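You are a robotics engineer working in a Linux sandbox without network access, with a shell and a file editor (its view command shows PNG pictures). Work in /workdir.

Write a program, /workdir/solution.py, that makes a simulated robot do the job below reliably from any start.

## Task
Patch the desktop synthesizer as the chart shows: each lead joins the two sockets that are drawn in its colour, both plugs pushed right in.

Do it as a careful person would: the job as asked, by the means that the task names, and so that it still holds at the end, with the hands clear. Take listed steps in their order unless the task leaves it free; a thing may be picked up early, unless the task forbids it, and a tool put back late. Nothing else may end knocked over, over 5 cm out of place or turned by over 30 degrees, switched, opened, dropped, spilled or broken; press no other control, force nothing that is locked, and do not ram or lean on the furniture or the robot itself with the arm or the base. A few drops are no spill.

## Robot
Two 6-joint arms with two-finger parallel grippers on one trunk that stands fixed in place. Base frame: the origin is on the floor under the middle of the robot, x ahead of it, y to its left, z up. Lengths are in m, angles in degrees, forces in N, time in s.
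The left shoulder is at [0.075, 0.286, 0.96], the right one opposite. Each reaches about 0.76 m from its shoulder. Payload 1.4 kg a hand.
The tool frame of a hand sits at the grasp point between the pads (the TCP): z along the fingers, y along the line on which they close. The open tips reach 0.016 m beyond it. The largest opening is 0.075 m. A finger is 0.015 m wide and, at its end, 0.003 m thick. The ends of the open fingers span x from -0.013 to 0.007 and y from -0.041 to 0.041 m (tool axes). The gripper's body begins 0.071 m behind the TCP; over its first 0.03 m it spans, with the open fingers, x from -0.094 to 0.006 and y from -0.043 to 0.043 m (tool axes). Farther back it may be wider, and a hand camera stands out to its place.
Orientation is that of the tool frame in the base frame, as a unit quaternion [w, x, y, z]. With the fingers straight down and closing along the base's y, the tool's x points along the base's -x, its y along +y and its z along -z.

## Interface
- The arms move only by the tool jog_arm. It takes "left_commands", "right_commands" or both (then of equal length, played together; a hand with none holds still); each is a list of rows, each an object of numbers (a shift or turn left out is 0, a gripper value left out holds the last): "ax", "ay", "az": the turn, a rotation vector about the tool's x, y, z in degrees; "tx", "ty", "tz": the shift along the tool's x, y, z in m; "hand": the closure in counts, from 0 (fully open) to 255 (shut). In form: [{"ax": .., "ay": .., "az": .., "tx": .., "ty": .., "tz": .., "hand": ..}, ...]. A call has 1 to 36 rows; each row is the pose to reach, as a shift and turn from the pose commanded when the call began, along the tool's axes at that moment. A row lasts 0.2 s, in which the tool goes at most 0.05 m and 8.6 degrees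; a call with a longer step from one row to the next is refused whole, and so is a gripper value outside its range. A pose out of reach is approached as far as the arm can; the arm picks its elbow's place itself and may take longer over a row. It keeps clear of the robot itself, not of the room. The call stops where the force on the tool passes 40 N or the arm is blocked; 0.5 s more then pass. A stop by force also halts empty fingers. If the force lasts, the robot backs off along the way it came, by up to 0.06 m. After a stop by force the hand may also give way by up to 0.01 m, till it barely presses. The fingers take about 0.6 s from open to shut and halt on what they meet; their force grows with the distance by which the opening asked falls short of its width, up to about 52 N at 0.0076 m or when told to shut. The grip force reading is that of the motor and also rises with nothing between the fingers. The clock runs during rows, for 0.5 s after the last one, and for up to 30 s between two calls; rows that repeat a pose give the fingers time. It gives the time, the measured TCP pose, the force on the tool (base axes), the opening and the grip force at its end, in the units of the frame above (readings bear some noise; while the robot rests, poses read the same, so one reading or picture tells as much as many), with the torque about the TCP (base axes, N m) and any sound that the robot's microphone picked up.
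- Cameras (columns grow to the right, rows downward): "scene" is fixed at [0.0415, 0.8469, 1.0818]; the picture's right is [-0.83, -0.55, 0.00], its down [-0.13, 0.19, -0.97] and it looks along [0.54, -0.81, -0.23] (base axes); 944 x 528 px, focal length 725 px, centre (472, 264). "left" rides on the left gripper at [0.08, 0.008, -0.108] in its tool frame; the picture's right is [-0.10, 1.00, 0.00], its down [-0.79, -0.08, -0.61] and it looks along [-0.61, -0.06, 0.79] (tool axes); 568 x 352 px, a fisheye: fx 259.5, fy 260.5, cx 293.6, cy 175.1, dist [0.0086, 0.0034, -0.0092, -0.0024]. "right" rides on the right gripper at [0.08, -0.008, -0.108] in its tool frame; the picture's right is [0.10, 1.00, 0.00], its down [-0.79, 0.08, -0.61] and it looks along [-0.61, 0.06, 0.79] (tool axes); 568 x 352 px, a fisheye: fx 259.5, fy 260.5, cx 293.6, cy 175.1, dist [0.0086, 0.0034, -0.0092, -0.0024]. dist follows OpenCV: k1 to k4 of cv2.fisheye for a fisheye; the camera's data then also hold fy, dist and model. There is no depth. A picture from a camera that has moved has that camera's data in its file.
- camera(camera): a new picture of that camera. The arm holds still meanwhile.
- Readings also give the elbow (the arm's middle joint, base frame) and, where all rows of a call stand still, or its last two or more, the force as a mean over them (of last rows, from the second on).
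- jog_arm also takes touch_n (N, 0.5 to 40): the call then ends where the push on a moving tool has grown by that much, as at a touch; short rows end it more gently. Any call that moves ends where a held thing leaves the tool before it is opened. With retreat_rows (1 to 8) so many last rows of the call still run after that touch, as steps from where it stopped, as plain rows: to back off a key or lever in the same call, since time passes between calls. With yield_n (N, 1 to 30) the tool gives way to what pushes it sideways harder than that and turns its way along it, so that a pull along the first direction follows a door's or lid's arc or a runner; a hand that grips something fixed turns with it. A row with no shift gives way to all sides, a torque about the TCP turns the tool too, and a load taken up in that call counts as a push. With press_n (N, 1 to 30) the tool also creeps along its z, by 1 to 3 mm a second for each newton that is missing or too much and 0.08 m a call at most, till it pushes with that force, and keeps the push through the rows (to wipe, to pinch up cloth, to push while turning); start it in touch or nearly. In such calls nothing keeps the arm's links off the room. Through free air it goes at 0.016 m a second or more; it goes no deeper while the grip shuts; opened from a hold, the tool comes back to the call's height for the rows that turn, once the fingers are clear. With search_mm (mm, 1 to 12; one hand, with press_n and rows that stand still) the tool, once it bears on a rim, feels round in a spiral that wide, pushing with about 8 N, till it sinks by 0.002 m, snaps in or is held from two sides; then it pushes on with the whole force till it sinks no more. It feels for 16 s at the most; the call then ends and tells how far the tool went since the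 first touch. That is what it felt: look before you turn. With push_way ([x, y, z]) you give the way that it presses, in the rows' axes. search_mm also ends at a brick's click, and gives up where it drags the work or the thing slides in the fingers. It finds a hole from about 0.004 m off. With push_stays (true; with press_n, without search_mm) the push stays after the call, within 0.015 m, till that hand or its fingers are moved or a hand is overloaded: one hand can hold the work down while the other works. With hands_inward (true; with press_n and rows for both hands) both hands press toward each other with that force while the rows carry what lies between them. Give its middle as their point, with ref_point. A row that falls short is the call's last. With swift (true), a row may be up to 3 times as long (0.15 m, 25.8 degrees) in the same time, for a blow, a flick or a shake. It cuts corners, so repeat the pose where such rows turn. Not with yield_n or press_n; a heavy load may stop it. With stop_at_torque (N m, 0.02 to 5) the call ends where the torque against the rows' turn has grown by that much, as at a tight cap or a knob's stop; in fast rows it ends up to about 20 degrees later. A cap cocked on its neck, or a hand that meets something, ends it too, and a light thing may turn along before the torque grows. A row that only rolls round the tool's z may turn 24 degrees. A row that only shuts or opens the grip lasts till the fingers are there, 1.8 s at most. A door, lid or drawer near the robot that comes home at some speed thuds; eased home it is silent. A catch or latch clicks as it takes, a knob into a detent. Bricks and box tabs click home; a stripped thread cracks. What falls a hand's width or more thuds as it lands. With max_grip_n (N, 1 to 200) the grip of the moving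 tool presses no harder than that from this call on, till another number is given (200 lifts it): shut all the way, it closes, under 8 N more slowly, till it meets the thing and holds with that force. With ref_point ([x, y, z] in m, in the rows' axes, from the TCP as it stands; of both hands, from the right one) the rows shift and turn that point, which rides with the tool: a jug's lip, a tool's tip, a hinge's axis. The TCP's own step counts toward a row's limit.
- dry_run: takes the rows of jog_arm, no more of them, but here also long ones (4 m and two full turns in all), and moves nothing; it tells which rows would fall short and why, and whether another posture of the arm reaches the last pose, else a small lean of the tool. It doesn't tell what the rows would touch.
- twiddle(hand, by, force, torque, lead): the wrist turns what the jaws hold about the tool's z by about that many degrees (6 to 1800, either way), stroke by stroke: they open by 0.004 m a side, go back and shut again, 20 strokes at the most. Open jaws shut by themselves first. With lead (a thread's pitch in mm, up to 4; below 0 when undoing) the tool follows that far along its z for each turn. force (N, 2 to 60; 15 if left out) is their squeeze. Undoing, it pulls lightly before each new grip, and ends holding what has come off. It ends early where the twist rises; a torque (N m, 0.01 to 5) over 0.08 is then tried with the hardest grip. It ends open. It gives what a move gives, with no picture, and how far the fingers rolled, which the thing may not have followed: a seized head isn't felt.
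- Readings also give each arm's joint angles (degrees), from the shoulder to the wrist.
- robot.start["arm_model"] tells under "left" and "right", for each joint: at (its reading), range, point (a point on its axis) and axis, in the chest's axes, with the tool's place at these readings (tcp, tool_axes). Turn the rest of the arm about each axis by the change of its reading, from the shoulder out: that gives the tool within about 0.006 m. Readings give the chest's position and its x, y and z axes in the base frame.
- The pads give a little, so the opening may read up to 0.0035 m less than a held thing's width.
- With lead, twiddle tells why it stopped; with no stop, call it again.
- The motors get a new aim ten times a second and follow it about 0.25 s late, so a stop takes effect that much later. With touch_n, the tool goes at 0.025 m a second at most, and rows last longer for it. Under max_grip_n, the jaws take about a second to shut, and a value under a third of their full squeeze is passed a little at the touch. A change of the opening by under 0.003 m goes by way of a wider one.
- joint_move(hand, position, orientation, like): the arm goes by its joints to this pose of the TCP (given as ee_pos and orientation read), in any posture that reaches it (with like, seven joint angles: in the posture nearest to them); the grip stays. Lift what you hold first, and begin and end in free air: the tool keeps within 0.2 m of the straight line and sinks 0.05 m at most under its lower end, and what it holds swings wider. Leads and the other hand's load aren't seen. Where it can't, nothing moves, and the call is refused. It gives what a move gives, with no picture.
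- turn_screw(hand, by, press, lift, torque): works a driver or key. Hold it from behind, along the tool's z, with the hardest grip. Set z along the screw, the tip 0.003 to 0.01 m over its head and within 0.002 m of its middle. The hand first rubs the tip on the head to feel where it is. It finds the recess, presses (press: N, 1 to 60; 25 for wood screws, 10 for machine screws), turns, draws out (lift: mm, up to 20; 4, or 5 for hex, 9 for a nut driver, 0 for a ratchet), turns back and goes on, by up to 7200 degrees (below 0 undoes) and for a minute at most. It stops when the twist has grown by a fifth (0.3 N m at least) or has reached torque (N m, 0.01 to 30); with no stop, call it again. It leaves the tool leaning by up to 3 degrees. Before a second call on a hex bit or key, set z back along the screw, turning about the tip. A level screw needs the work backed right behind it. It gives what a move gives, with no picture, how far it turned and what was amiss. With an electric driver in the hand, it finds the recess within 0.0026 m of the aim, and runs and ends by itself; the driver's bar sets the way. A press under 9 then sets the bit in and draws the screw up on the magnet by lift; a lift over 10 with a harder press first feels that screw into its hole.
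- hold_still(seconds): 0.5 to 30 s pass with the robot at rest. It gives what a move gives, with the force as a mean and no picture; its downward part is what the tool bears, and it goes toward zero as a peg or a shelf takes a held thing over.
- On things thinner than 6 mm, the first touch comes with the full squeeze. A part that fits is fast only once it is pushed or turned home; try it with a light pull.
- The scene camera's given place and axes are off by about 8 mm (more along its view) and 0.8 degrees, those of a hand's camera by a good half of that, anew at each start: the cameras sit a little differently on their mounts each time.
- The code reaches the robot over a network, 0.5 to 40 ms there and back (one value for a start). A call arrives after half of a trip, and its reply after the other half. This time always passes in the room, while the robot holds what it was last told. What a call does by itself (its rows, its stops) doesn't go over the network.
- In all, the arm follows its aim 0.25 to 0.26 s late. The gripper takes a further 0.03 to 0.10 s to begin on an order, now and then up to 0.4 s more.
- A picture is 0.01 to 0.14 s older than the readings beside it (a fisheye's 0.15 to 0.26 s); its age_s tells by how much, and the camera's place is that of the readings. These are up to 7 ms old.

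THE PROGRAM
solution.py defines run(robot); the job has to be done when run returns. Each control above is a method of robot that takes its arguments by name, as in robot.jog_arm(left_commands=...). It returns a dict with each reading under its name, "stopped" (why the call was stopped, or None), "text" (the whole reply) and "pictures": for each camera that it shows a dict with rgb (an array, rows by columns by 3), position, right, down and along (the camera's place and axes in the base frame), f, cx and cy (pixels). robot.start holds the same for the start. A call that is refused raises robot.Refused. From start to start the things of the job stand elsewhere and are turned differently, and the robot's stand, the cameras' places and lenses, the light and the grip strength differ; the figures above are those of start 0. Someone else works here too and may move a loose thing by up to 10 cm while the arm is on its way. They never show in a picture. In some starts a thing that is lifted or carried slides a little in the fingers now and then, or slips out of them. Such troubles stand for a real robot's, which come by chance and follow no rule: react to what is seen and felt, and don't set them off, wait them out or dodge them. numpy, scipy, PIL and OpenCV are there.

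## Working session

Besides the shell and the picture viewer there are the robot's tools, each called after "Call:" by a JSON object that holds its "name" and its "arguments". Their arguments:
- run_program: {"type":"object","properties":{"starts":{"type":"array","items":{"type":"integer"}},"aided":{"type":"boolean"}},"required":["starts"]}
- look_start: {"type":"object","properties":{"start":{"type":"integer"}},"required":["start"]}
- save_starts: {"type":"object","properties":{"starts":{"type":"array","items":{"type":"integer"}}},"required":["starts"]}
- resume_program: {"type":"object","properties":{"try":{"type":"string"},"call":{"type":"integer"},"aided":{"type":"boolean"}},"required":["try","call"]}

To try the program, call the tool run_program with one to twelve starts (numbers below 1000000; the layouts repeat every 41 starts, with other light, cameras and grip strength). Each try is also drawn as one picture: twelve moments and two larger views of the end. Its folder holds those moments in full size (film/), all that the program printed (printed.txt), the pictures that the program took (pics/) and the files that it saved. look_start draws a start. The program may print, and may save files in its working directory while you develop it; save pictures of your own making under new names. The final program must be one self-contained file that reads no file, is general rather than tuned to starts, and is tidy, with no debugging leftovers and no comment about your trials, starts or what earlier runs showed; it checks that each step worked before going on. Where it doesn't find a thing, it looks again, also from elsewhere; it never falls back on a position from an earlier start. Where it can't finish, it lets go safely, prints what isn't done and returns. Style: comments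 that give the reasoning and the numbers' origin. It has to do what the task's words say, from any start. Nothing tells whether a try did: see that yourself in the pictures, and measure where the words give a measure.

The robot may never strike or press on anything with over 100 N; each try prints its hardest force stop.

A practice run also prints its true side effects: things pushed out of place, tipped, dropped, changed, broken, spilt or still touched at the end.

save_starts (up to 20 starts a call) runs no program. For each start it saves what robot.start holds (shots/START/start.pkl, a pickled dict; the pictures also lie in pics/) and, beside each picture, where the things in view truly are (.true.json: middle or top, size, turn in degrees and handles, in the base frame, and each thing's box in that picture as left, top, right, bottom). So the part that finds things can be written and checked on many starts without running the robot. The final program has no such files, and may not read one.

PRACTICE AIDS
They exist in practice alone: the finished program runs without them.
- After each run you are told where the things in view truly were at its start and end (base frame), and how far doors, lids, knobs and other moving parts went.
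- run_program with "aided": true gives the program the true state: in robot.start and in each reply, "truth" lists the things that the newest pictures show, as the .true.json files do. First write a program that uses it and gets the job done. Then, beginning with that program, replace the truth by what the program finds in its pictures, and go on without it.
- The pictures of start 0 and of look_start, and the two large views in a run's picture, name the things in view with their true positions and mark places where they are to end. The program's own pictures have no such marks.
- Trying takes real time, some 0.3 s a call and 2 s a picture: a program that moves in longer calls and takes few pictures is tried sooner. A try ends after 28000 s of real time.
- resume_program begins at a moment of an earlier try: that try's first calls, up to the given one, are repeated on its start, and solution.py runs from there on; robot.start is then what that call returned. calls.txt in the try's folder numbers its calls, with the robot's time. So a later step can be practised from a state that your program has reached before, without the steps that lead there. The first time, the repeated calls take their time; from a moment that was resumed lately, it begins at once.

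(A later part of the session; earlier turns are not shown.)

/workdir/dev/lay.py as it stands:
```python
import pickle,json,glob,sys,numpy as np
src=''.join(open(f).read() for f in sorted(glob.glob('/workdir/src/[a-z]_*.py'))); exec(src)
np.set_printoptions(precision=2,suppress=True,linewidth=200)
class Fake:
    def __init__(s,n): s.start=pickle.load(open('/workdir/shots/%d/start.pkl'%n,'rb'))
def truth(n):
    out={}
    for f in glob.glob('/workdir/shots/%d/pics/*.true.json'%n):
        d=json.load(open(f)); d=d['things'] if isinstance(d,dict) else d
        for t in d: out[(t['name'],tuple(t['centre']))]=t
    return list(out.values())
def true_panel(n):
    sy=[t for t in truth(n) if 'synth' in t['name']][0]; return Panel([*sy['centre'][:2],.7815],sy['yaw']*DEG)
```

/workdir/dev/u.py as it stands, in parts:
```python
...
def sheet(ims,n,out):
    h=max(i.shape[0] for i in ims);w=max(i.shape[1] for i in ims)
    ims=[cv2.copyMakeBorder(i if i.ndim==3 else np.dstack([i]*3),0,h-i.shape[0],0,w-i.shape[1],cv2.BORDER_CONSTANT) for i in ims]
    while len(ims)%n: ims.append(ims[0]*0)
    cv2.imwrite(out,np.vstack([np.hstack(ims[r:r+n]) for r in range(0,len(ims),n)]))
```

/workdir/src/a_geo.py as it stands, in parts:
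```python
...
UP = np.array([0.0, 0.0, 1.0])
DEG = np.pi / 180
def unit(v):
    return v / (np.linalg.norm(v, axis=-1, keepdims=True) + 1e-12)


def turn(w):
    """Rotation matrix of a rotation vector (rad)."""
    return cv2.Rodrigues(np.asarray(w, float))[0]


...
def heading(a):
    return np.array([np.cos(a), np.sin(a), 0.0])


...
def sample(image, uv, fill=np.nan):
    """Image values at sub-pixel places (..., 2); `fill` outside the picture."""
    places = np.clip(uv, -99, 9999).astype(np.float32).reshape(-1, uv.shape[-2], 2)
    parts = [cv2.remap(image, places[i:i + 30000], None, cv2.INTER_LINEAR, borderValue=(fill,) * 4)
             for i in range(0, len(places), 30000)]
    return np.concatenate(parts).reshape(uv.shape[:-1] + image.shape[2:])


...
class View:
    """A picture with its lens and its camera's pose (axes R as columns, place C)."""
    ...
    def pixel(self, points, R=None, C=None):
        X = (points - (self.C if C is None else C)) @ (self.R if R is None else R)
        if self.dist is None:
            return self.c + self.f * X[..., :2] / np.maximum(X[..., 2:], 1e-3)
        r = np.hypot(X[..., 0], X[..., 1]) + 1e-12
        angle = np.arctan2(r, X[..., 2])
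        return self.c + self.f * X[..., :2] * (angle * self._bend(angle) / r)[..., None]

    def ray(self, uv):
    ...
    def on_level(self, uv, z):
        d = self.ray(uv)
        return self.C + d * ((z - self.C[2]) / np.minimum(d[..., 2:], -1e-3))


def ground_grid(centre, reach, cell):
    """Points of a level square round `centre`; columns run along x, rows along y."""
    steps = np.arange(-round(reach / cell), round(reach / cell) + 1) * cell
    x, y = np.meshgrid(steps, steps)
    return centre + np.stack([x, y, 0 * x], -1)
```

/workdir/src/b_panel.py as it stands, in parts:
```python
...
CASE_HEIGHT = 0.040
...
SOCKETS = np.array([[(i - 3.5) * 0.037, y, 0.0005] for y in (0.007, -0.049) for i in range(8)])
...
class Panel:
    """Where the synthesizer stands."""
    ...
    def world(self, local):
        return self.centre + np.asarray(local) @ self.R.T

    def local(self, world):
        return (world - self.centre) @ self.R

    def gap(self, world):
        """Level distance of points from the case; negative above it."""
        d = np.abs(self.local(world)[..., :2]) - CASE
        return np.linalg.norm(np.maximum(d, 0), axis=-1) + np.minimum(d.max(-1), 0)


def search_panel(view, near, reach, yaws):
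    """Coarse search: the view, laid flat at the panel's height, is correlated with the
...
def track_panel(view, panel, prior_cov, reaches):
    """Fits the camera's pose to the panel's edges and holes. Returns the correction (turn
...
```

View /workdir/tmp/a.png

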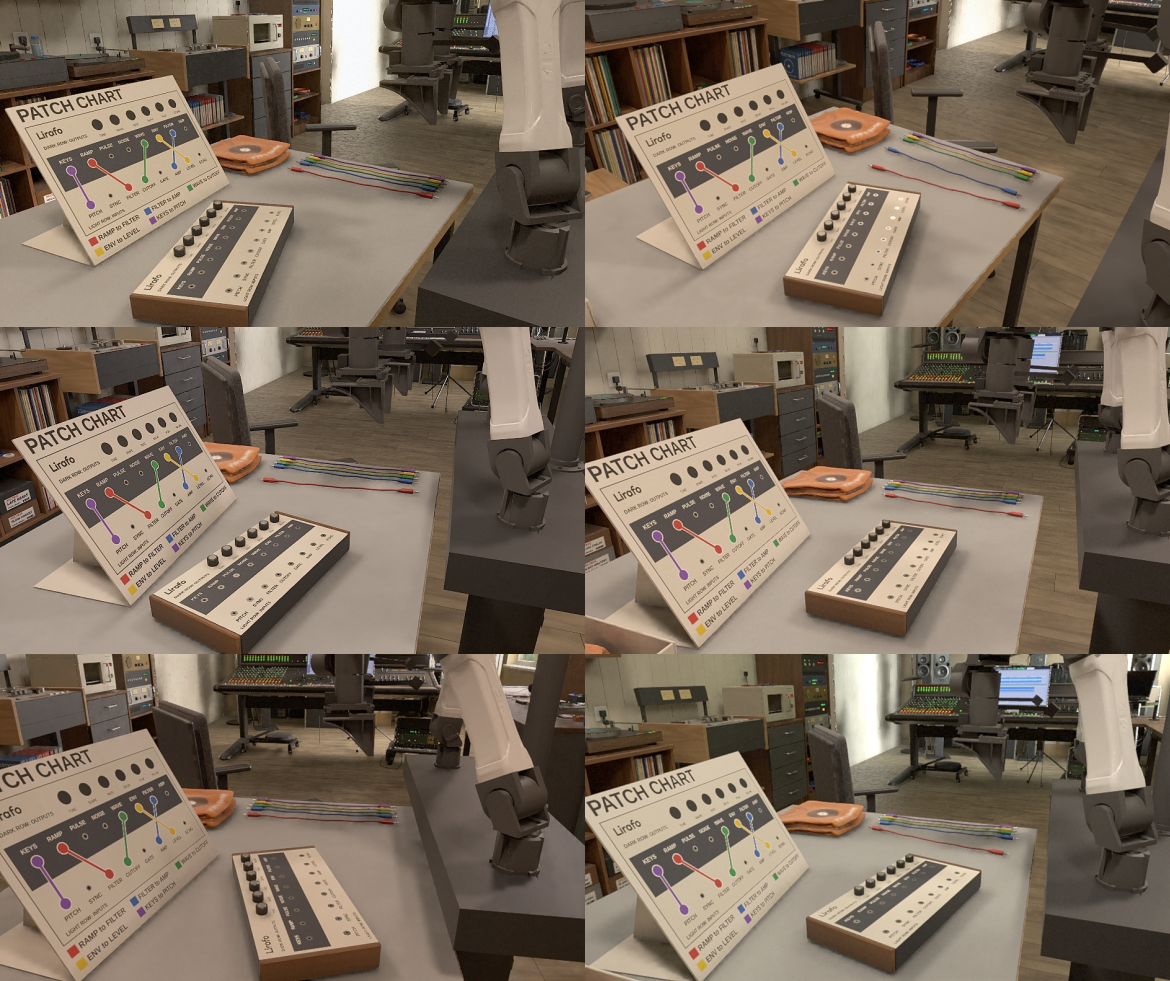

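```bash
cd /workdir/dev && cat > t_col.py <<'EOF'
from u import *
names=['red','yellow','green','blue','purple']
img=np.full((700,700,3),255,np.uint8); img2=img.copy()
D={}
for n in range(44):
  for cam in ('left','right','scene'):
    f='/workdir/shots/%d/pics/000_%s'%(n,cam); rgb=cv2.imread(f+'.png')[:,:,::-1].astype(np.float32)
    d=json.load(open(f+'.true.json')); d=d['things'] if isinstance(d,dict) else d
    for t in d:
        if 'plug' not in t['name']: continue
        x0,y0,x1,y1=t['box']
        if (x1-x0)*(y1-y0)<120 : continue
        big=rgb[max(0,y0-25):y1+25,max(0,x0-25):x1+25].reshape(-1,3); w=np.median(big,0)
        sm=cv2.GaussianBlur(rgb,(0,0),.8)[y0:y1+1,x0:x1+1].reshape(-1,3)/w
        ch=np.stack([sm[:,0]-sm[:,1],(sm[:,0]+sm[:,1]-2*sm[:,2])/3**.5],1)/(sm.sum(1,keepdims=True)/3+.1)
        ch=np.stack([(2*sm[:,0]-sm[:,1]-sm[:,2])/2,(sm[:,1]-sm[:,2])*.866],1)/(sm.max(1,keepdims=True)+.1)
        s=np.hypot(*ch.T); c=t['name'].split()[0]
        h0={'red':0,'yellow':45,'green':135,'blue':220,'purple':275}[c]*np.pi/180
        pr=ch@[np.cos(h0),np.sin(h0)]-abs(ch@[-np.sin(h0),np.cos(h0)])*.5
        k=np.argsort(-pr)[:max(8,len(s)//6)]; m=np.median(ch[k],0)
        D.setdefault((c,cam=='scene'),[]).append([np.degrees(np.arctan2(m[1],m[0]))%360 if c!='red' else np.degrees(np.arctan2(m[1],m[0])),np.hypot(*m),np.median(sm[k].max(1)),*w])
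np.set_printoptions(precision=2,suppress=True,linewidth=200)
for k,v in sorted(D.items()):
    v=np.array(v); print(k,len(v),'hue',np.percentile(v[:,0],[2,50,98]),'sat',np.percentile(v[:,1],[2,50,98]),'val',np.percentile(v[:,2],[2,50,98]))
W=np.vstack([np.array(v)[:,3:] for k,v in D.items() if not k[1]]); print('white',np.percentile(W[:,1],[2,50,98]),np.percentile(W[:,0]/W[:,1],[2,50,98]),np.percentile(W[:,2]/W[:,1],[2,50,98]))
ims=[cv2.resize(cv2.imread('/workdir/shots/%d/pics/000_right.png'%n),None,fx=.7,fy=.7,interpolation=cv2.INTER_AREA) for n in (1,5,9,14,18,23,27,33,38)]
sheet(ims,3,'/workdir/tmp/a.png')
EOF
python3 t_col.py
```

```text
Traceback (most recent call last):
  File "/workdir/dev/t_col.py", line 11, in <module>
    x0,y0,x1,y1=t['box']
                ~^^^^^^^
KeyError: 'box'
```

View /workdir/tmp/a.png

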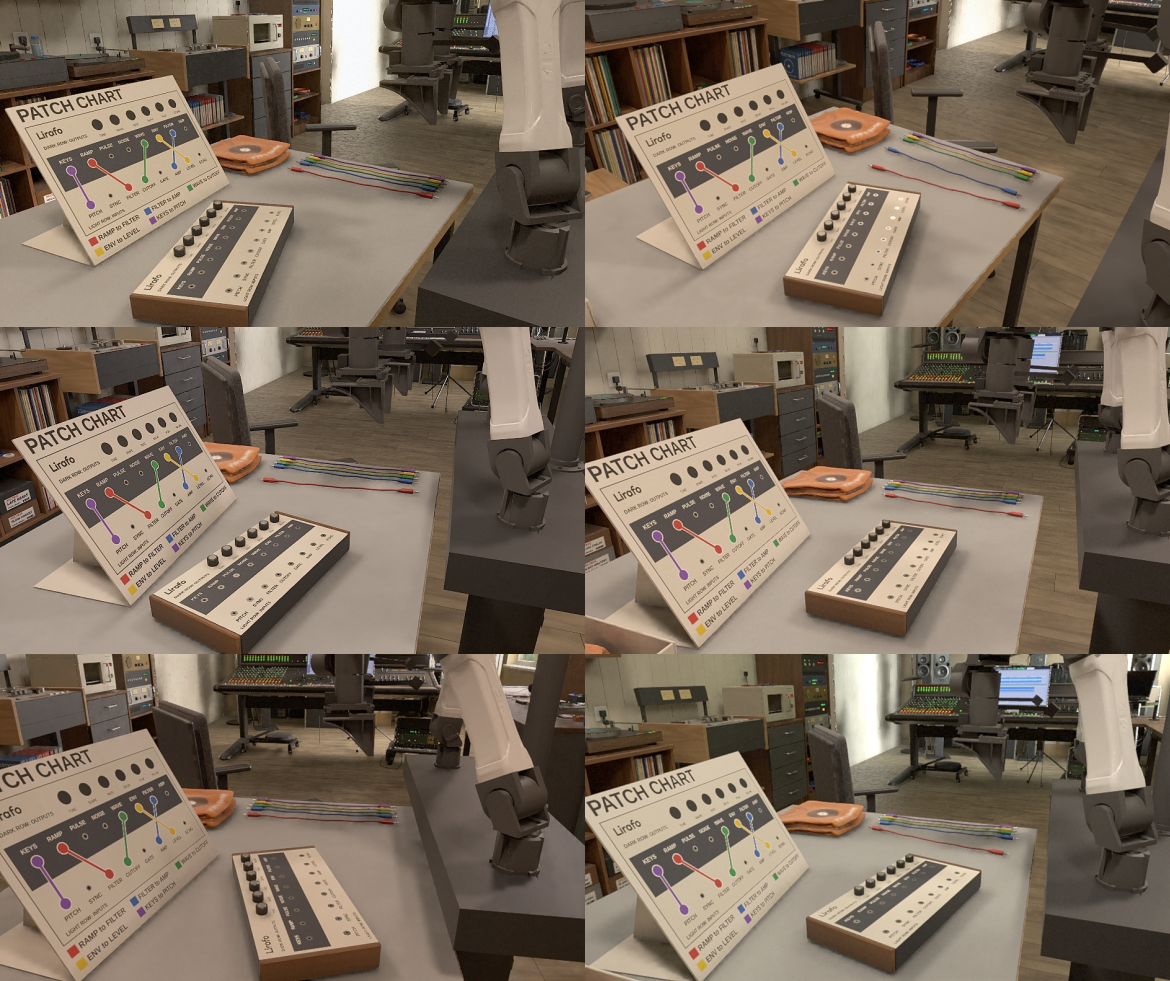

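```bash
cd /workdir/dev && sed -i "s/if 'plug' not in t\['name'\]: continue/if 'plug' not in t['name'] or 'box' not in t: continue/" t_col.py && python3 t_col.py; cat ../shots/5/pics/000_right.true.json | head -c 600
```

```text
('blue', False) 111 hue [nan nan nan] sat [nan nan nan] val [nan nan nan]
('blue', True) 88 hue [221.28 224.43 226.65] sat [0.42 0.49 0.55] val [0.64 0.94 1.21]
('green', False) 98 hue [nan nan nan] sat [nan nan nan] val [nan nan nan]
('green', True) 88 hue [122.78 130.26 137.78] sat [0.31 0.38 0.46] val [0.55 0.84 1.26]
('purple', False) 94 hue [nan nan nan] sat [nan nan nan] val [nan nan nan]
('purple', True) 88 hue [250.74 256.9  268.8 ] sat [0.31 0.43 0.51] val [1.03 1.64 2.4 ]
('red', False) 115 hue [nan nan nan] sat [nan nan nan] val [nan nan nan]
('red', True) 88 hue [2.12 3.44 6.11] sat [0.53 0.6  0.69] val [0.56 0.7  1.02]
('yellow', False) 93 hue [nan nan nan] sat [nan nan nan] val [nan nan nan]
('yellow', True) 88 hue [44.05 50.67 60.03] sat [0.41 0.56 0.66] val [0.79 1.19 2.16]
white [ 69. 110. 158.] [1.08 1.16 1.32] [0.75 0.85 0.92]
{"time_s": 0.0, "things": [{"name": "red patch lead", "centre": [0.449, -0.035, 0.743], "corners": [[0.302, -0.079, 0.745], [0.597, 0.009, 0.745], [0.597, 0.009, 0.745], [0.302, -0.079, 0.745]], "top_z": 0.746, "box": [389, 67, 406, 193]}, {"name": "red patch plug", "centre": [0.279, -0.086, 0.745], "size": [0.011, 0.011, 0.052], "yaw": -69.0, "tilt": 90, "foot_top_z": [0.74, 0.751], "box": [391, 34, 405, 69]}, {"name": "red patch plug", "centre": [0.62, 0.016, 0.745], "size": [0.011, 0.011, 0.052], "yaw": 111.0, "tilt": 90, "foot_top_z": [0.74, 0.751]}, {"name": "blue patch lead", "centre": [
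numpy/_core/fromnumeric.py:3860: RuntimeWarning: Mean of empty slice.
  return _methods._mean(a, axis=axis, dtype=dtype,
numpy/_core/_methods.py:136: RuntimeWarning: invalid value encountered in divide
  ret = um.true_divide(
numpy/_core/_methods.py:144: RuntimeWarning: invalid value encountered in divide
  ret = ret.dtype.type(ret / rcount)
```

```bash
cd /workdir/dev && sed -i "s/if (x1-x0)\*(y1-y0)<120 : continue/if (x1-x0)*(y1-y0)<120 or min(x0,y0)<0 or y1>=rgb.shape[0] or x1>=rgb.shape[1]: continue/" t_col.py && python3 t_col.py 2>&1 | grep -v True
```

```text
('blue', False) 106 hue [222.27 224.12 226.15] sat [0.43 0.49 0.53] val [0.85 1.12 1.3 ]
('green', False) 95 hue [123.82 128.56 132.28] sat [0.35 0.4  0.45] val [0.73 0.91 1.07]
('purple', False) 90 hue [250.99 264.8  268.28] sat [0.36 0.42 0.47] val [1.   1.2  1.73]
('red', False) 111 hue [-3.72  2.86  4.7 ] sat [0.43 0.59 0.63] val [0.94 1.13 1.34]
('yellow', False) 90 hue [46.35 48.27 51.2 ] sat [0.51 0.59 0.66] val [1.07 1.42 1.63]
white [ 69.   110.   158.18] [1.08 1.16 1.32] [0.75 0.85 0.92]
```

View /workdir/tmp/a.png

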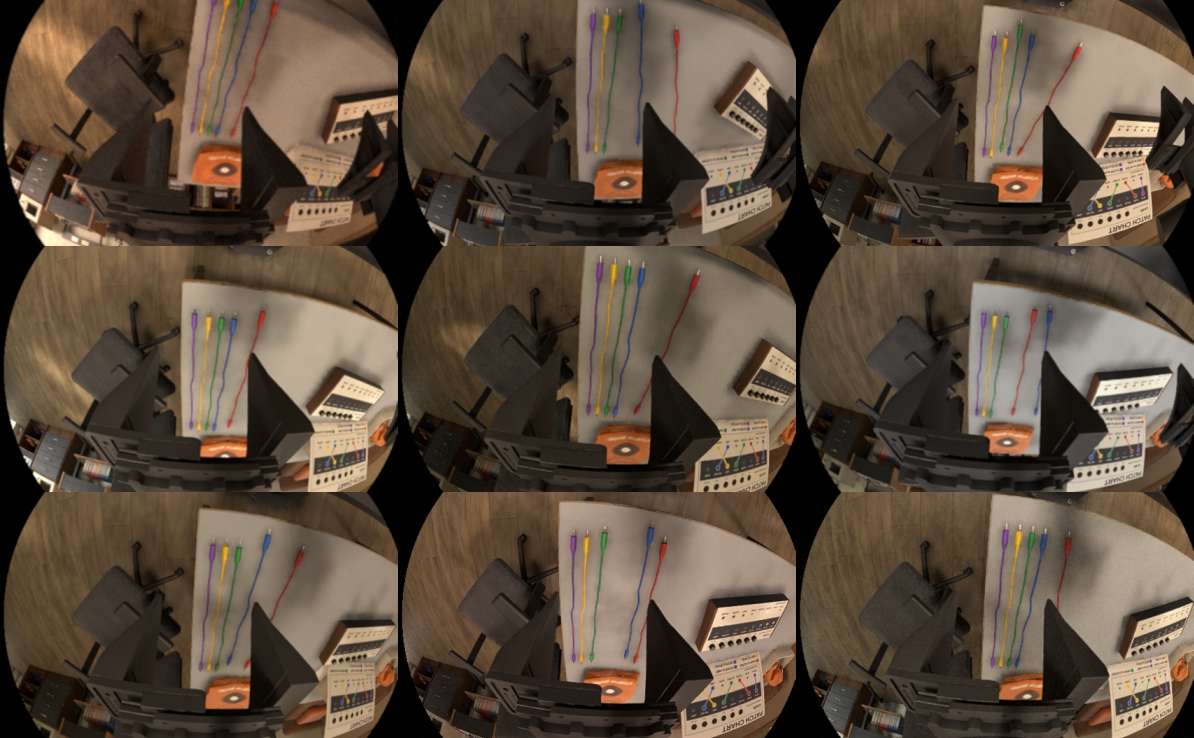

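```bash
cd /workdir/dev && python3 - <<'EOF'
from u import *
np.set_printoptions(precision=2,suppress=True,linewidth=200)
for f in sorted(glob.glob('/workdir/runs/016*/pics/*left.png'))[::3]:
    im=cv2.imread(f)[:,:,::-1].astype(float); a=im[335:350,200:380].reshape(-1,3).mean(0); b=np.median(im[20:110,330:420].reshape(-1,3),0)
    print(os.path.basename(f),a,a/a[1],b,b/b[1])
ims=[]
for n in (0,1,22):
    im=cv2.imread('/workdir/shots/%d/pics/000_scene.png'%n); ims.append(cv2.resize(im[150:480,0:400],None,fx=1.05,fy=1.05,interpolation=cv2.INTER_CUBIC))
sheet(ims,3,'/workdir/tmp/a.png')
EOF
```

```text
000_left.png [32.95 26.09 20.51] [1.26 1.   0.79] [151. 130. 108.] [1.16 1.   0.83]
007_left.png [24.5  19.15 15.02] [1.28 1.   0.78] [130. 110.  92.] [1.18 1.   0.84]
016_left.png [33.18 25.84 19.71] [1.28 1.   0.76] [142. 121. 102.] [1.17 1.   0.84]
023_left.png [33.16 25.7  19.53] [1.29 1.   0.76] [142. 121. 102.] [1.17 1.   0.84]
031_left.png [31.98 26.59 19.68] [1.2  1.   0.74] [170. 139. 107.] [1.22 1.   0.77]
037_left.png [29.48 23.9  17.61] [1.23 1.   0.74] [59. 49. 43.] [1.2  1.   0.88]
044_left.png [28.56 23.01 16.93] [1.24 1.   0.74] [53. 44. 39.] [1.2  1.   0.89]
050_left.png [30.46 24.14 17.77] [1.26 1.   0.74] [84. 56. 46.] [1.5  1.   0.82]
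```

View /workdir/tmp/a.png

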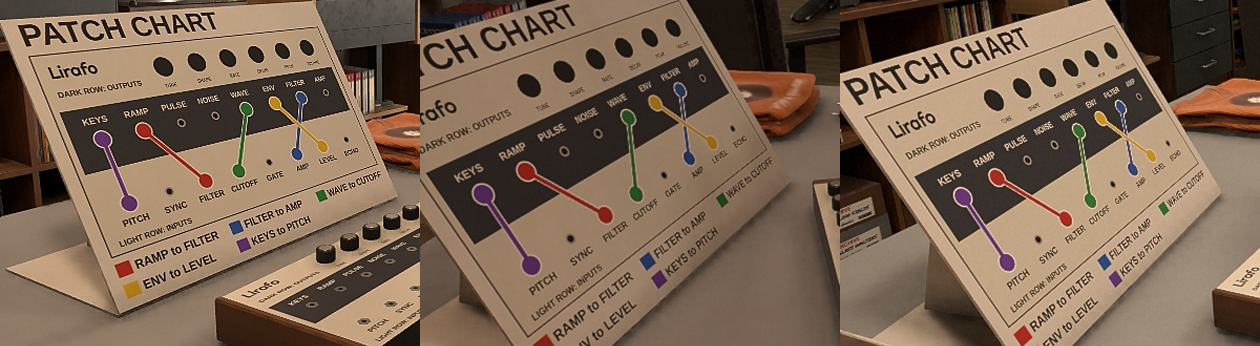

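```bash
cd /workdir && cat > src/d_sight.py <<'EOF'


# ---------------------------------------------------------------- colours, the chart, plugs

# Hues of the five plastics once the grey table is taken as white. They scatter by about 4
# degrees; wood and the orange things on the table lie near 22, between red and yellow.
HUES = {"red": 2, "yellow": 48, "green": 129, "blue": 224, "purple": 265}


def table_white(views, panel):
    """The camera's colour for grey: that of the table just before and beside the case."""
    grid = panel.world(ground_grid(-UP * CASE_HEIGHT, 0.24, 0.005)).reshape(-1, 3)
    grid = grid[(np.abs(panel.gap(grid) - 0.04) < 0.02) & (panel.local(grid)[:, 1] < 0)]
    seen = np.vstack([sample(v.rgb.astype(np.float32), v.pixel(grid), 0) for v in views])
    seen = seen[seen.sum(1) > 0.6 * np.percentile(seen.sum(1), 90)]
    return np.median(seen, 0)


def coverage(view, colour):
    """For each pixel, how surely (0 to 1) it shows this plastic."""
    rgb = cv2.GaussianBlur(view.rgb.astype(np.float32), (0, 0), 0.6) / view.white.astype(np.float32)
    r, g, b = np.moveaxis(rgb, -1, 0)
    chroma = ((r - (g + b) / 2) + 0.866j * (g - b)) / (rgb.max(-1) + 0.1) * np.exp(-1j * HUES[colour] * DEG)
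    # The plastics' saturation is 0.35 to 0.65, that of the cream panel under 0.15.
    near_hue = np.clip((17 * DEG + 0.015 / (np.abs(chroma) + 0.01) - np.abs(np.angle(chroma))) / (8 * DEG), 0, 1)
    return (np.clip((chroma.real - 0.12) / 0.24, 0, 1) * near_hue).astype(np.float32)


def thick_places(cover, least):
    """Middles of the coloured areas at least `least` px in radius: (places, radii), widest first."""
    depth = cv2.distanceTransform((cover > 0.45).astype(np.uint8), cv2.DIST_L2, 5)
    depth = cv2.GaussianBlur(depth, (0, 0), 0.8)
    rows, columns = np.nonzero((depth >= least) & (depth >= cv2.dilate(depth, np.ones((9, 9)))))
    order = np.argsort(-depth[rows, columns])[:40]
    return np.stack([columns, rows], 1)[order].astype(float), depth[rows, columns][order]


def chart_link(view, colour):
    """A colour's two discs on the chart: one on the dark stripe, one lower down on the light
    paper, and a line between them. Returns their pixels, or None."""
    cover = coverage(view, colour)
    places, radii = thick_places(cover, 2.2)
    ring = np.array([heading(a)[:2] for a in np.arange(16) * np.pi / 8])
    around = [np.median(sample(view.log, at + ring * (2 * r + 3), 5)) for at, r in zip(places, radii)]
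    best = (0, None)
    for i, j in itertools.permutations(range(len(places)), 2):
        size, length = min(radii[i], radii[j]), np.linalg.norm(places[i] - places[j])
        if around[j] - around[i] > 0.4 and 4 < length / size < 30:
            way = np.linspace(places[i], places[j], 30)
            across = unit(places[j] - places[i])[::-1] * [1, -1]
            line = np.max([sample(cover, way + k * across, 0) for k in (-1, 0, 1)], 0)
            aside = np.mean([sample(cover, way + k * (size + 3) * across, 0) for k in (-1, 1)])
            score = size * ((line > 0.15).mean() - aside)
            if (line > 0.15).mean() > 0.55 and score > best[0]:
                best = (score, places[[i, j]])
    return best[1]


def read_chart(view):
    """Which sockets each colour joins: {colour: (output, input)}, or None if not legible.

    The discs lie on the chart's grid of two rows by eight. Every way of numbering them is
    tried; the right one fits a square-angled grid whose dark stripe ends beside the outer
    columns."""
    links = [chart_link(view, colour) for colour in HUES]
    if any(link is None for link in links):
        return None
    pixels = np.array(links).transpose(1, 0, 2)
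    rays = view.ray(pixels)
    ahead = unit(rays.sum((0, 1)))
    right = unit(np.cross(ahead, UP))
    axes = np.array([right, np.cross(ahead, right), ahead])
    seen = rays @ axes.T
    seen = seen[..., :2] / seen[..., 2:]
    rank = np.argsort(np.argsort(seen[..., 0]))
    stripe = np.array([(c, 0.25, 1) for c in np.arange(-0.45, 7.5, 0.1)])
    best = (np.inf, None)
    for outputs, inputs in itertools.product(itertools.combinations(range(8), 5), repeat=2):
        columns = np.array([np.array(outputs)[rank[0]], np.array(inputs)[rank[1]]])
        grid = np.stack([columns, np.repeat([[0], [1]], 5, 1), np.ones((2, 5))], -1).reshape(-1, 3)
        H = cv2.findHomography(grid[:, :2], seen.reshape(-1, 2))[0]
        if H is None:
            continue
        H = axes.T @ H
        miss = np.abs(view.pixel(view.C + grid @ H.T) - pixels.reshape(-1, 2)).max()
        if miss < 3 and abs(unit(H[:, 0]) @ unit(H[:, 1])) < 0.3:
            tone = np.nan_to_num(sample(view.log, view.pixel(view.C + stripe @ H.T)), nan=0)
            ends = max(np.median(tone[:9]), np.median(tone[-9:])) - np.percentile(tone, 30)
            if ends < 0.5 and miss + 5 * ends < best[0]:
                best = (miss + 5 * ends, columns)
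    if best[1] is None:
        return None
    return {colour: (int(back), 8 + int(front)) for colour, (back, front) in zip(HUES, best[1].T)}


# A plug along its axis, from the middle of its 52 mm: the pin's tip, the front of the 11 mm
# body, and the end of the 10 mm taper from which the cable leaves.
TIP, FRONT, TAIL, RADIUS = 0.026, 0.012, -0.026, 0.0055


def plug_pattern():
    """Test points just inside and outside a plug's outline: (along the axis, across it, toward
    the front rim's far side; in m) and their weights, + where it is coloured, - where not."""
    rows = []
    for s in (-1, 1):
        for along in range(-14, 11, 4):
            rows += [(along, 4.2 * s, 0, 1), (along, 6.9 * s, 0, -1)]
        rows += [(10.5, 3 * s, 4.4, 3), (13.5, 3 * s, 4.4, -3), (18, 3 * s, 4.4, -1.5), (23, 2 * s, 0, -1),
                 (5, 1.5 * s, 0, 1), (-8, 1.5 * s, 0, 1), (-20, 2.6 * s, 0, 1), (-21, 5.6 * s, 0, -1),
                 (-26, 4.4 * s, 0, -1), (-27, 0.3 * s, 0, 1.5), (-32, 4.8 * s, 0, -1)]
    rows = np.array(rows, float)
    return rows[:, :3] * 1e-3, rows[:, 3] / rows[rows[:, 3] > 0, 3].sum()


PLUG_POINTS, PLUG_WEIGHTS = plug_pattern()


def plug_match(view, cover, centres, axes):
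    """How well plugs at these poses fit the coloured area: 1 for a perfect fit."""
    sight = unit(centres - view.C)
    across = unit(np.cross(axes, sight))
    rim = np.cross(across, axes) * -np.sign((axes * sight).sum(-1, keepdims=True))
    points = centres[:, None] + PLUG_POINTS @ np.stack([axes, across, rim], 1)
    return sample(cover, view.pixel(points), 0) @ PLUG_WEIGHTS


def climb(score, x, steps, rounds=7):
    """Pattern search for the maximum of a function that scores many rows of parameters at once."""
    offsets = np.array(list(itertools.product((-1, 0, 1), repeat=len(x))))
    for _ in range(rounds):
        for _ in range(4):
            values = score(x + offsets * steps)
            x = x + offsets[values.argmax()] * steps
            if values.max() <= values[len(values) // 2]:
                break
        steps = np.multiply(steps, 0.6)
    return x, float(values.max())


class Plug:
    """A plug that lies somewhere: its middle, the way its pin points, and how well it matched."""

    def __init__(self, centre, axis, score):
        self.centre, self.axis, self.score = centre, axis, score


def find_plugs(view, panel, colour, standing=()):
    """The plugs of a colour that lie on the table or on the panel, best first. `standing`
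    names sockets in which a plug of this colour stands, to be passed over."""
    cover = coverage(view, colour)
    for k in standing:
        foot, top = view.pixel(panel.world(SOCKETS[k] + [0 * UP, UP * 0.04]))
        width = 0.02 * view.f[0] / np.linalg.norm(panel.world(SOCKETS[k]) - view.C)
        cv2.line(cover, tuple(foot.astype(int)), tuple(top.astype(int)), 0, int(width) + 1)
    found = []
    for uv, radius in zip(*thick_places(cover, 1.6)):
        level = panel.centre[2] if panel.gap(view.on_level(uv, panel.centre[2] + RADIUS)) < 0 else panel.table
        at = view.on_level(uv, level + RADIUS)
        distance = np.linalg.norm(at - view.C)
        if (distance > 0.6 or not 0.0028 < radius * distance / view.f[0] < 0.008
                or any(np.linalg.norm(at - plug.centre) < 0.022 for plug in found)):
            continue
        sight = view.ray(uv) / -view.ray(uv)[2]

        def poses(x):
            # The cable may hold a plug's rear up; the plug then rests on its pin's tip.
            ahead, dip = x[:, 2], np.abs(x[:, 3])
            axes = np.stack([np.cos(ahead) * np.cos(dip), np.sin(ahead) * np.cos(dip), -np.sin(dip)], 1)
            rise = np.maximum(FRONT * np.sin(dip), TIP * np.sin(dip) - 0.004)
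            return at + x[:, :2] @ np.eye(3)[:2] - rise[:, None] * sight, axes

        def score(x):
            return plug_match(view, cover, *poses(x)) - 0.15 * np.abs(x[:, 3])

        tries = np.array([(*(heading(a)[:2] * s), a, 0) for a in np.arange(36) * 10 * DEG
                          for s in np.arange(-0.008, 0.0121, 0.002)])
        x, value = climb(score, tries[score(tries).argmax()], [0.001, 0.001, 4 * DEG, 8 * DEG])
        if value > 0.42:
            centres, axes = poses(x[None])
            found.append(Plug(centres[0], axes[0], value))
    return sorted(found, key=lambda plug: -plug.score)
EOF
sed -i '1s/^/import itertools\n\n/' src/a_geo.py; head -5 src/a_geo.py
cat > dev/t_chart.py <<'EOF'
from lay import *
import time
def scene_panel(v):
    sc,P=search_panel(v,np.array([.5,.25,.78]),.35,np.arange(-140,-40,5)*DEG)
    x,info,ne,nh=track_panel(v,P,np.diag([1*DEG]*2+[3*DEG]+[.015]*3)**2,(16,8,4,2.5))
    return Panel(v.C+turn(x[:3]).T@(P.centre-v.C-x[3:]),P.yaw-x[2])
if __name__=='__main__':
  PP={}
  for n in range(44):
    r=Fake(n); v=View(r.start['pictures']['scene']); P=scene_panel(v); PP[n]=(P.centre,P.yaw); v.white=table_white([v],P)
    t=time.time(); c=read_chart(v)
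    if c!={'red':(1,10),'yellow':(5,14),'green':(4,11),'blue':(6,13),'purple':(0,8)}: print(n,c,[k for k in HUES if chart_link(v,k) is None],v.white)
  print(time.time()-t); pickle.dump(PP,open('/workdir/tmp/PP.pkl','wb'))
EOF
cd dev && python3 t_chart.py
```

```text
import itertools

import cv2
import numpy as np

0 None [] [130.92 110.69  93.27]
1 None [] [126.19 105.69  90.07]
2 None [] [140.32 122.   100.9 ]
4 None ['green'] [140.89 115.71  93.89]
5 None [] [133.44 116.01  99.12]
7 {'red': (2, 11), 'yellow': (6, 15), 'green': (5, 12), 'blue': (7, 14), 'purple': (1, 9)} [] [157.69 142.58 121.88]
8 None [] [156.28 138.59 121.42]
11 None [] [134.14 118.04  99.6 ]
13 None [] [147.06 126.75 106.74]
15 None [] [136.22 126.12 109.99]
17 None [] [131.36 114.    99.87]
20 None ['green'] [148.91 131.84 112.  ]
23 None [] [148.   143.98 136.24]
25 None ['green'] [136.42 117.75  99.46]
30 None [] [171.04 151.07 130.77]
32 None [] [128.01 111.48  98.3 ]
34 None [] [139.66 122.74 102.5 ]
37 None [] [143.81 124.01 108.31]
39 None [] [141.92 122.45 100.88]
42 None [] [176.94 155.89 133.94]
0.8409371376037598
```

```bash
cd /workdir/dev && cat > t_chart2.py <<'EOF'
from lay import *; from u import sheet
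PP=pickle.load(open('/workdir/tmp/PP.pkl','rb')); ims=[]
for n in map(int,sys.argv[1:]):
    v=View(Fake(n).start['pictures']['scene']); P=Panel(*PP[n]); v.white=table_white([v],P)
    im=v.rgb[:,:,::-1].copy(); al=np.max([coverage(v,c) for c in HUES],0); pts=[]
    for c in HUES:
        l=chart_link(v,c)
        if l is not None:
            pts+=list(l)
            for p in l: cv2.circle(im,tuple(p.astype(int)),1,(255,255,255),-1)
            cv2.line(im,tuple(l[0].astype(int)),tuple(l[1].astype(int)),(255,255,0),1)
    x,y=np.median(pts,0).astype(int); x=max(x,200)
    ims+=[im[y-90:y+90,x-200:x+110],(al*255).astype(np.uint8)[y-90:y+90,x-200:x+110]]
sheet(ims,4,'/workdir/tmp/a.png')
EOF
python3 t_chart2.py 0 1 4 7 20 25
```

```text
(no output)
```

View /workdir/tmp/a.png

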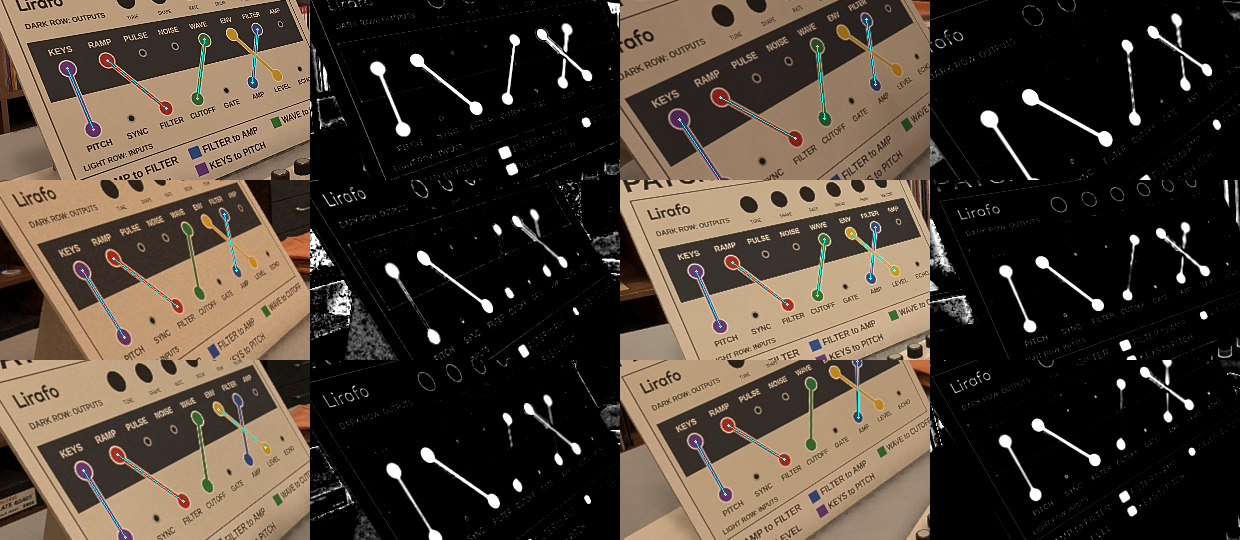

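```bash
cd /workdir && python3 - <<'EOF'
s=open('src/d_sight.py').read()
a=s.index('def coverage'); b=s.index('def read_chart')
s=s[:a]+'''def chroma(view, colour):
    """Each pixel's colourfulness as a complex number; this plastic's hue lies along the real axis."""
    rgb = cv2.GaussianBlur(view.rgb.astype(np.float32), (0, 0), 0.6) / view.white.astype(np.float32)
    r, g, b = np.moveaxis(rgb, -1, 0)
    return ((r - (g + b) / 2) + 0.866j * (g - b)) / (rgb.max(-1) + 0.1) * np.exp(-1j * HUES[colour] * DEG)


def coverage(view, colour):
    """For each pixel, how surely (0 to 1) it shows this plastic. The plastics' saturation is
    0.35 to 0.65, that of the cream panel under 0.15."""
    c = chroma(view, colour)
    near_hue = np.clip((17 * DEG + 0.015 / (np.abs(c) + 0.01) - np.abs(np.angle(c))) / (8 * DEG), 0, 1)
    return (np.clip((c.real - 0.12) / 0.24, 0, 1) * near_hue).astype(np.float32)


def thick_places(cover, least):
    """Coloured spots at least `least` px in radius that stand free: (places, radii), widest first."""
    depth = cv2.distanceTransform((cover > 0.45).astype(np.uint8), cv2.DIST_L2, 5)
    depth = cv2.GaussianBlur(depth, (0, 0), 0.8)
    rows, columns = np.nonzero((depth >= least) & (depth >= cv2.dilate(depth, np.ones((9, 9)))))
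    places, radii = np.stack([columns, rows], 1).astype(float), depth[rows, columns]
    free = [np.mean(around(cover, at, 2 * r + 3)) < 0.4 for at, r in zip(places, radii)]
    order = [i for i in np.argsort(-radii) if free[i]][:60]
    return places[order], radii[order]


def around(image, at, radius):
    angles = np.arange(24) * np.pi / 12
    return sample(image, at + radius * np.stack([np.cos(angles), np.sin(angles)], 1), 0)


def chart_link(view, colour):
    """A colour's two discs on the chart: one on the dark stripe, one lower down on the light
    paper, and a line between them. Returns their pixels, or None."""
    tint = chroma(view, colour).real.astype(np.float32)
    places, radii = thick_places(coverage(view, colour), 1.8)
    ground = [np.median(around(view.log, at, 2 * r + 3)) for at, r in zip(places, radii)]
    best = (0, None)
    for i, j in itertools.permutations(range(len(places)), 2):
        size, length = min(radii[i], radii[j]), np.linalg.norm(places[i] - places[j])
        if ground[j] - ground[i] > 0.4 and 4 < length / size < 35:
            way = np.linspace(places[i], places[j], 30)
            across = unit(places[j] - places[i])[::-1] * [1, -1]
            line = np.max([sample(tint, way + k * across, 0) for k in (-1, 0, 1)], 0)
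            aside = np.max([sample(tint, way + k * (size + 4) * across, 0) for k in (-1, 1)], 0)
            stands_out = np.mean(line - aside > 0.06)
            if stands_out > 0.7 and size * stands_out > best[0]:
                best = (size * stands_out, places[[i, j]])
    return best[1]


'''+s[b:]
s=s.replace("""        H = axes.T @ H
""","""        H = axes.T @ H
""")
open('src/d_sight.py','w').write(s)
EOF
cd dev && python3 t_chart.py
```

```text
7 {'red': (2, 11), 'yellow': (6, 15), 'green': (5, 12), 'blue': (7, 14), 'purple': (1, 9)} [] [157.69 142.58 121.88]
8 None [] [156.28 138.59 121.42]
10 None [] [143.23 125.23 108.03]
11 None [] [134.14 118.04  99.6 ]
25 None [] [136.42 117.75  99.46]
33 None [] [157.41 132.5  113.07]
34 None [] [139.66 122.74 102.5 ]
36 None [] [133.09 119.   104.77]
39 None [] [141.92 122.45 100.88]
1.3204662799835205
```

```bash
cd /workdir/dev && cat > /tmp/q.py <<'EOF'
from lay import *
PP=pickle.load(open('/workdir/tmp/PP.pkl','rb'))
for n in (0,7,8,10,11,25,33,34,36,39):
    v=View(Fake(n).start['pictures']['scene']); P=Panel(*PP[n]); v.white=table_white([v],P)
    px=np.array([chart_link(v,c) for c in HUES]).transpose(1,0,2)
    g=np.array([[(1,0),(5,0),(4,0),(6,0),(0,0)],[(2,1),(6,1),(3,1),(5,1),(0,1)]],float).reshape(-1,2)
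    H=cv2.findHomography(g,(px.reshape(-1,2)-v.c)/v.f)[0]; f=lambda g:cv2.perspectiveTransform(g[None],H)[0]*v.f+v.c
    st=np.array([(c,.25) for c in np.arange(-1.5,8.6,.2)])
    print(n,np.abs(f(g)-px.reshape(-1,2)).max(1).round(1),'%.2f'%(unit(H[:,0])@unit(H[:,1])),'%.2f'%(np.linalg.norm(H[:,1])/np.linalg.norm(H[:,0])),''.join(str(int(t/25.6))[-1] for t in np.nan_to_num(sample(v.grey,f(st)))))
EOF
cp /tmp/q.py q.py; python3 q.py
```

```text
0 [0.4 0.2 0.5 0.4 0.2 0.4 0.3 0.3 0.4 0. ] 0.03 1.49 125662211222225222222222225222222172522222222266556
7 [0.1 0.4 0.3 0.2 0.  0.3 0.3 0.2 0.1 0.2] 0.02 1.50 007772222222227222222222225222222282422222222267666
8 [  9.3  50.7  53.2 346.7  28.6  72.5 301.1  92.  197.8  23.6] 0.98 1.32 222222222222222222556222222224266611000000000066666
10 [ 52.7  50.4  49.9 158.7  81.7  62.7  93.4  94.1 146.5  64.7] 0.98 1.22 334568777877777777777777777773776765200003677222432
11 [  8.9  47.2  48.8 359.8  27.6  83.5 311.3 101.3 228.8  25. ] 0.98 1.51 222222222222222221554222222226266622100000000000000
25 [ 28.6  96.   87.8 229.3  11.3  24.5  28.5  31.9  94.9  31.5] -0.97 1.36 222222222222223666666666665666645220000011200366674
33 [ 24.5 316.2  81.7 272.7  15.7  37.8 123.6  50.4   4.1  33.4] -0.98 0.95 222222222222222222222223722222727200000005555555555
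34 [62.5 25.7 35.5  8.  98.2 40.3 67.4 76.5  1.5 55.1] 0.99 1.31 666666666666666666666666666666673221004666666666666
36 [ 24.3 588.3  66.8 283.3  20.4  41.7 305.2  51.1  23.8  35.8] -0.97 0.87 222222222222222222222222222124226700000054444444433
39 [ 31.2 193.2  98.4 249.   12.   24.4   9.4  33.9  78.8  29.4] -0.96 1.38 222222222222222237777777777777777210000000322200377
```

```bash
cd /workdir && python3 - <<'EOF'
s=open('src/d_sight.py').read()
s=s.replace('''    places, radii = thick_places(coverage(view, colour), 1.8)
    ground = [np.median(around(view.log, at, 2 * r + 3)) for at, r in zip(places, radii)]
''','''    places, radii = thick_places(coverage(view, colour), 1.8)
    rings = [np.median(around(view.grey, at, 2 * r + 3)) for at, r in zip(places, radii)]
    ground = np.array(rings) / view.white.mean()      # the paper is about as light as the table
    rise = view.ray(places)[:, 2]
''')
s=s.replace("if ground[j] - ground[i] > 0.4 and 4 < length / size < 35:","if (ground[j] > max(0.7, 1.5 * ground[i]) and rise[i] > rise[j] and 4 < length / size < 35\n                and max(radii[i], radii[j]) < 1.7 * size):")
s=s.replace("""            ends = max(np.median(tone[:9]), np.median(tone[-9:])) - np.percentile(tone, 30)
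            if ends < 0.5 and miss + 5 * ends < best[0]:
                best = (miss + 5 * ends, columns)
""","""            light = tone > np.percentile(tone, 30) + 0.4      # only where a line crosses it
            if light.mean() < 0.25 and miss + light[:6].sum() + light[-6:].sum() < best[0]:
                best = (miss + light[:6].sum() + light[-6:].sum(), columns)
""").replace("best = (np.inf, None)","best = (4, None)")
open('src/d_sight.py','w').write(s)
EOF
cd dev && python3 t_chart.py
```

```text
3 {'red': (2, 11), 'yellow': (6, 15), 'green': (5, 12), 'blue': (7, 14), 'purple': (1, 9)} [] [147.32 126.45 105.21]
11 None [] [134.14 118.04  99.6 ]
17 {'red': (2, 11), 'yellow': (6, 15), 'green': (5, 12), 'blue': (7, 14), 'purple': (1, 9)} [] [131.36 114.    99.87]
26 {'red': (2, 11), 'yellow': (6, 15), 'green': (5, 12), 'blue': (7, 14), 'purple': (1, 9)} [] [121.14 107.12  90.89]
30 {'red': (2, 11), 'yellow': (6, 15), 'green': (5, 12), 'blue': (7, 14), 'purple': (1, 9)} [] [171.04 151.07 130.77]
36 None [] [133.09 119.   104.77]
39 {'red': (2, 11), 'yellow': (6, 15), 'green': (5, 12), 'blue': (7, 14), 'purple': (1, 9)} [] [141.92 122.45 100.88]
1.111055850982666
```

```bash
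cd /workdir && python3 - <<'EOF'
s=open('src/d_sight.py').read()
a=s.index("    stripe = np.array"); b=s.index("    for outputs, inputs")
s=s[:a]+'''    # The stripe ends 0.62 columns beyond the outer sockets: points on both sides of both ends.
    ends = np.array([[[(3.5 + s * (4.12 + d), row, 1) for row in np.linspace(-0.3, 0.3, 7)]
                      for d in (-0.17, 0.13)] for s in (-1, 1)])
    best = (0.3, None)
'''+s[b:]
a=s.index("            tone = np.nan_to_num"); b=s.index("    if best[1] is None")
s=s[:a]+'''            tone = np.median(sample(view.log, view.pixel(view.C + ends @ H.T)), -1)
            step = np.nansum(tone[:, 1] - tone[:, 0])
            if step > best[0]:
                best = (step, columns)
'''+s[b:]
open('src/d_sight.py','w').write(s)
EOF
cd dev && python3 t_chart.py; python3 t_chart2.py 11 36
```

```text
11 None [] [134.14 118.04  99.6 ]
36 None [] [133.09 119.   104.77]
1.1624667644500732
```

```bash
cd /workdir/dev && cat > q.py <<'EOF'
from lay import *
PP=pickle.load(open('/workdir/tmp/PP.pkl','rb'))
for n in (11,36):
    v=View(Fake(n).start['pictures']['scene']); P=Panel(*PP[n]); v.white=table_white([v],P)
    print(n,[(c,chart_link(v,c).ravel().tolist()) for c in HUES])
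EOF
python3 q.py
```

```text
11 [('red', [128.0, 272.0, 189.0, 316.0]), ('yellow', [250.0, 237.0, 297.0, 276.0]), ('green', [223.0, 245.0, 220.0, 305.0]), ('blue', [819.0, 89.0, 865.0, 92.0]), ('purple', [89.0, 283.0, 119.0, 343.0])]
36 [('red', [148.0, 323.0, 217.0, 371.0]), ('yellow', [931.0, 1.0, 925.0, 45.0]), ('green', [237.0, 286.0, 244.0, 356.0]), ('blue', [283.0, 269.0, 291.0, 330.0]), ('purple', [111.0, 339.0, 150.0, 407.0])]
```

```bash
cd /workdir && python3 - <<'EOF'
s=open('src/d_sight.py').read()
s=s.replace("def chart_link(view, colour):","def chart_link(view, colour, near):")
s=s.replace('''paper, and a line between them. Returns their pixels, or None."""''','''paper, and a line between them, within 0.35 m of `near`. Returns their pixels, or None."""''')
s=s.replace('''    rings = [np.median''','''    close = np.linalg.norm(np.cross(view.ray(places), near - view.C), axis=1) < 0.35
    places, radii = places[close], radii[close]
    rings = [np.median''')
s=s.replace("def read_chart(view):","def read_chart(view, panel):").replace("chart_link(view, colour) for colour in HUES","chart_link(view, colour, panel.world([0, 0.25, 0.08])) for colour in HUES")
open('src/d_sight.py','w').write(s)
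EOF
cd dev; sed -i 's/read_chart(v)/read_chart(v,P)/; s/chart_link(v,k)/chart_link(v,k,P.centre)/' t_chart.py; python3 t_chart.py
cat > t_plug.py <<'EOF'
from lay import *; from u import sheet
import time
PP=pickle.load(open('/workdir/tmp/PP.pkl','rb')); ims=[]; S=[]
def draw(im,v,pl,col=(255,255,255)):
    a,b,c=v.pixel(pl.centre+np.outer([TIP,FRONT,TAIL],pl.axis))
    cv2.line(im,tuple((b*16).astype(int)),tuple((c*16).astype(int)),col,1,cv2.LINE_AA,4); cv2.circle(im,tuple((a*16).astype(int)),24,(0,255,255),1,cv2.LINE_AA,4)
    cv2.putText(im,'%d'%(pl.score*100),tuple((c+[-6,14]).astype(int)),0,.3,(0,0,0),1)
if __name__=='__main__':
  for n in range(44):
    r=Fake(n); P=Panel(*PP[n]); v=View(r.start['pictures']['right']); v.white=table_white([v,View(r.start['pictures']['left'])],P)
    im=v.rgb[:,:,::-1].copy(); t=time.time(); row=[]
    for c in HUES:
        f=find_plugs(v,P,c); row.append(['%.2f/%.2f/%d'%(p.score,p.centre[0],np.arcsin(-p.axis[2])/DEG) for p in f])
        for p in f: draw(im,v,p)
    if n<14: print(n,' | '.join(' '.join(x) for x in row),'%.1fs'%(time.time()-t))
    if n in (1,5,9,14,18,23,27,33): ims.append(im[:250,200:480])
  sheet(ims,4,'/workdir/tmp/a.png')
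EOF
python3 t_plug.py
```

```text
1.4678831100463867
0 0.89/0.35/0 0.72/0.65/1 | 0.78/0.31/2 0.67/0.66/0 | 0.87/0.31/0 0.54/0.65/11 | 0.80/0.32/0 0.47/0.43/1 0.44/0.47/0 | 0.88/0.31/0 0.66/0.66/2 0.4s
1 0.67/0.51/0 0.67/0.19/0 | 0.67/0.51/0 0.50/0.20/0 | 0.64/0.20/0 | 0.81/0.20/0 0.57/0.51/0 | 0.44/0.50/0 0.5s
2 0.81/0.31/4 0.53/0.62/0 | 0.71/0.34/14 0.58/0.65/0 | 0.66/0.34/0 0.44/0.65/15 | 0.78/0.34/0 0.60/0.64/12 | 0.43/0.35/0 0.7s
3 0.87/0.24/3 | 0.75/0.27/6 0.60/0.62/0 0.43/0.42/0 | 0.85/0.27/0 0.52/0.62/11 | 0.92/0.27/0 0.65/0.62/6 | 0.90/0.28/0 0.59/0.63/5 0.5s
4 0.87/0.38/0 | 0.81/0.40/9 | 0.73/0.40/0 | 0.82/0.41/0 | 0.76/0.41/0 0.5s
5 0.95/0.26/0 | 0.86/0.25/0 0.71/0.58/0 | 0.85/0.25/0 0.53/0.57/15 | 0.87/0.22/3 0.64/0.54/0 | 0.90/0.25/0 0.68/0.58/4 0.3s
6 0.89/0.24/0 | 0.79/0.27/1 0.56/0.61/0 0.43/0.41/0 | 0.82/0.27/0 0.52/0.60/13 | 0.92/0.27/0 0.63/0.61/8 | 0.71/0.25/0 0.49/0.59/0 0.7s
7 0.90/0.36/0 0.65/0.72/0 | 0.90/0.38/3 | 0.84/0.38/0 | 0.90/0.38/0 | 0.81/0.38/0 0.4s
8 0.82/0.28/0 0.63/0.62/0 | 0.74/0.30/3 0.60/0.65/0 | 0.92/0.27/0 0.52/0.61/11 | 0.91/0.31/0 0.63/0.65/6 | 0.86/0.31/0 0.55/0.65/9 0.4s
9 0.87/0.31/0 0.69/0.63/1 | 0.81/0.31/1 0.59/0.65/0 | 0.81/0.28/0 0.56/0.62/9 | 0.86/0.30/0 0.61/0.64/0 | 0.82/0.31/0 0.56/0.65/7 0.4s
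10 0.83/0.26/0 | 0.77/0.27/2 0.47/0.65/0 | 0.79/0.27/0 | 0.90/0.28/0 0.64/0.66/0 | 0.87/0.25/0 0.65/0.63/0 0.4s
11 0.82/0.36/1 0.62/0.68/0 | 0.81/0.36/1 0.55/0.69/0 | 0.65/0.36/0 0.43/0.69/11 | 0.84/0.34/0 0.55/0.67/5 | 0.70/0.36/0 0.45/0.69/9 0.5s
12 0.89/0.26/0 | 0.81/0.27/0 0.58/0.61/0 | 0.78/0.27/0 0.51/0.61/11 | 0.92/0.27/0 0.61/0.61/5 | 0.78/0.27/0 0.53/0.61/4 0.4s
13 0.84/0.37/0 | 0.80/0.37/7 | 0.85/0.37/0 | 0.75/0.36/7 | 0.82/0.38/0 0.4s
```

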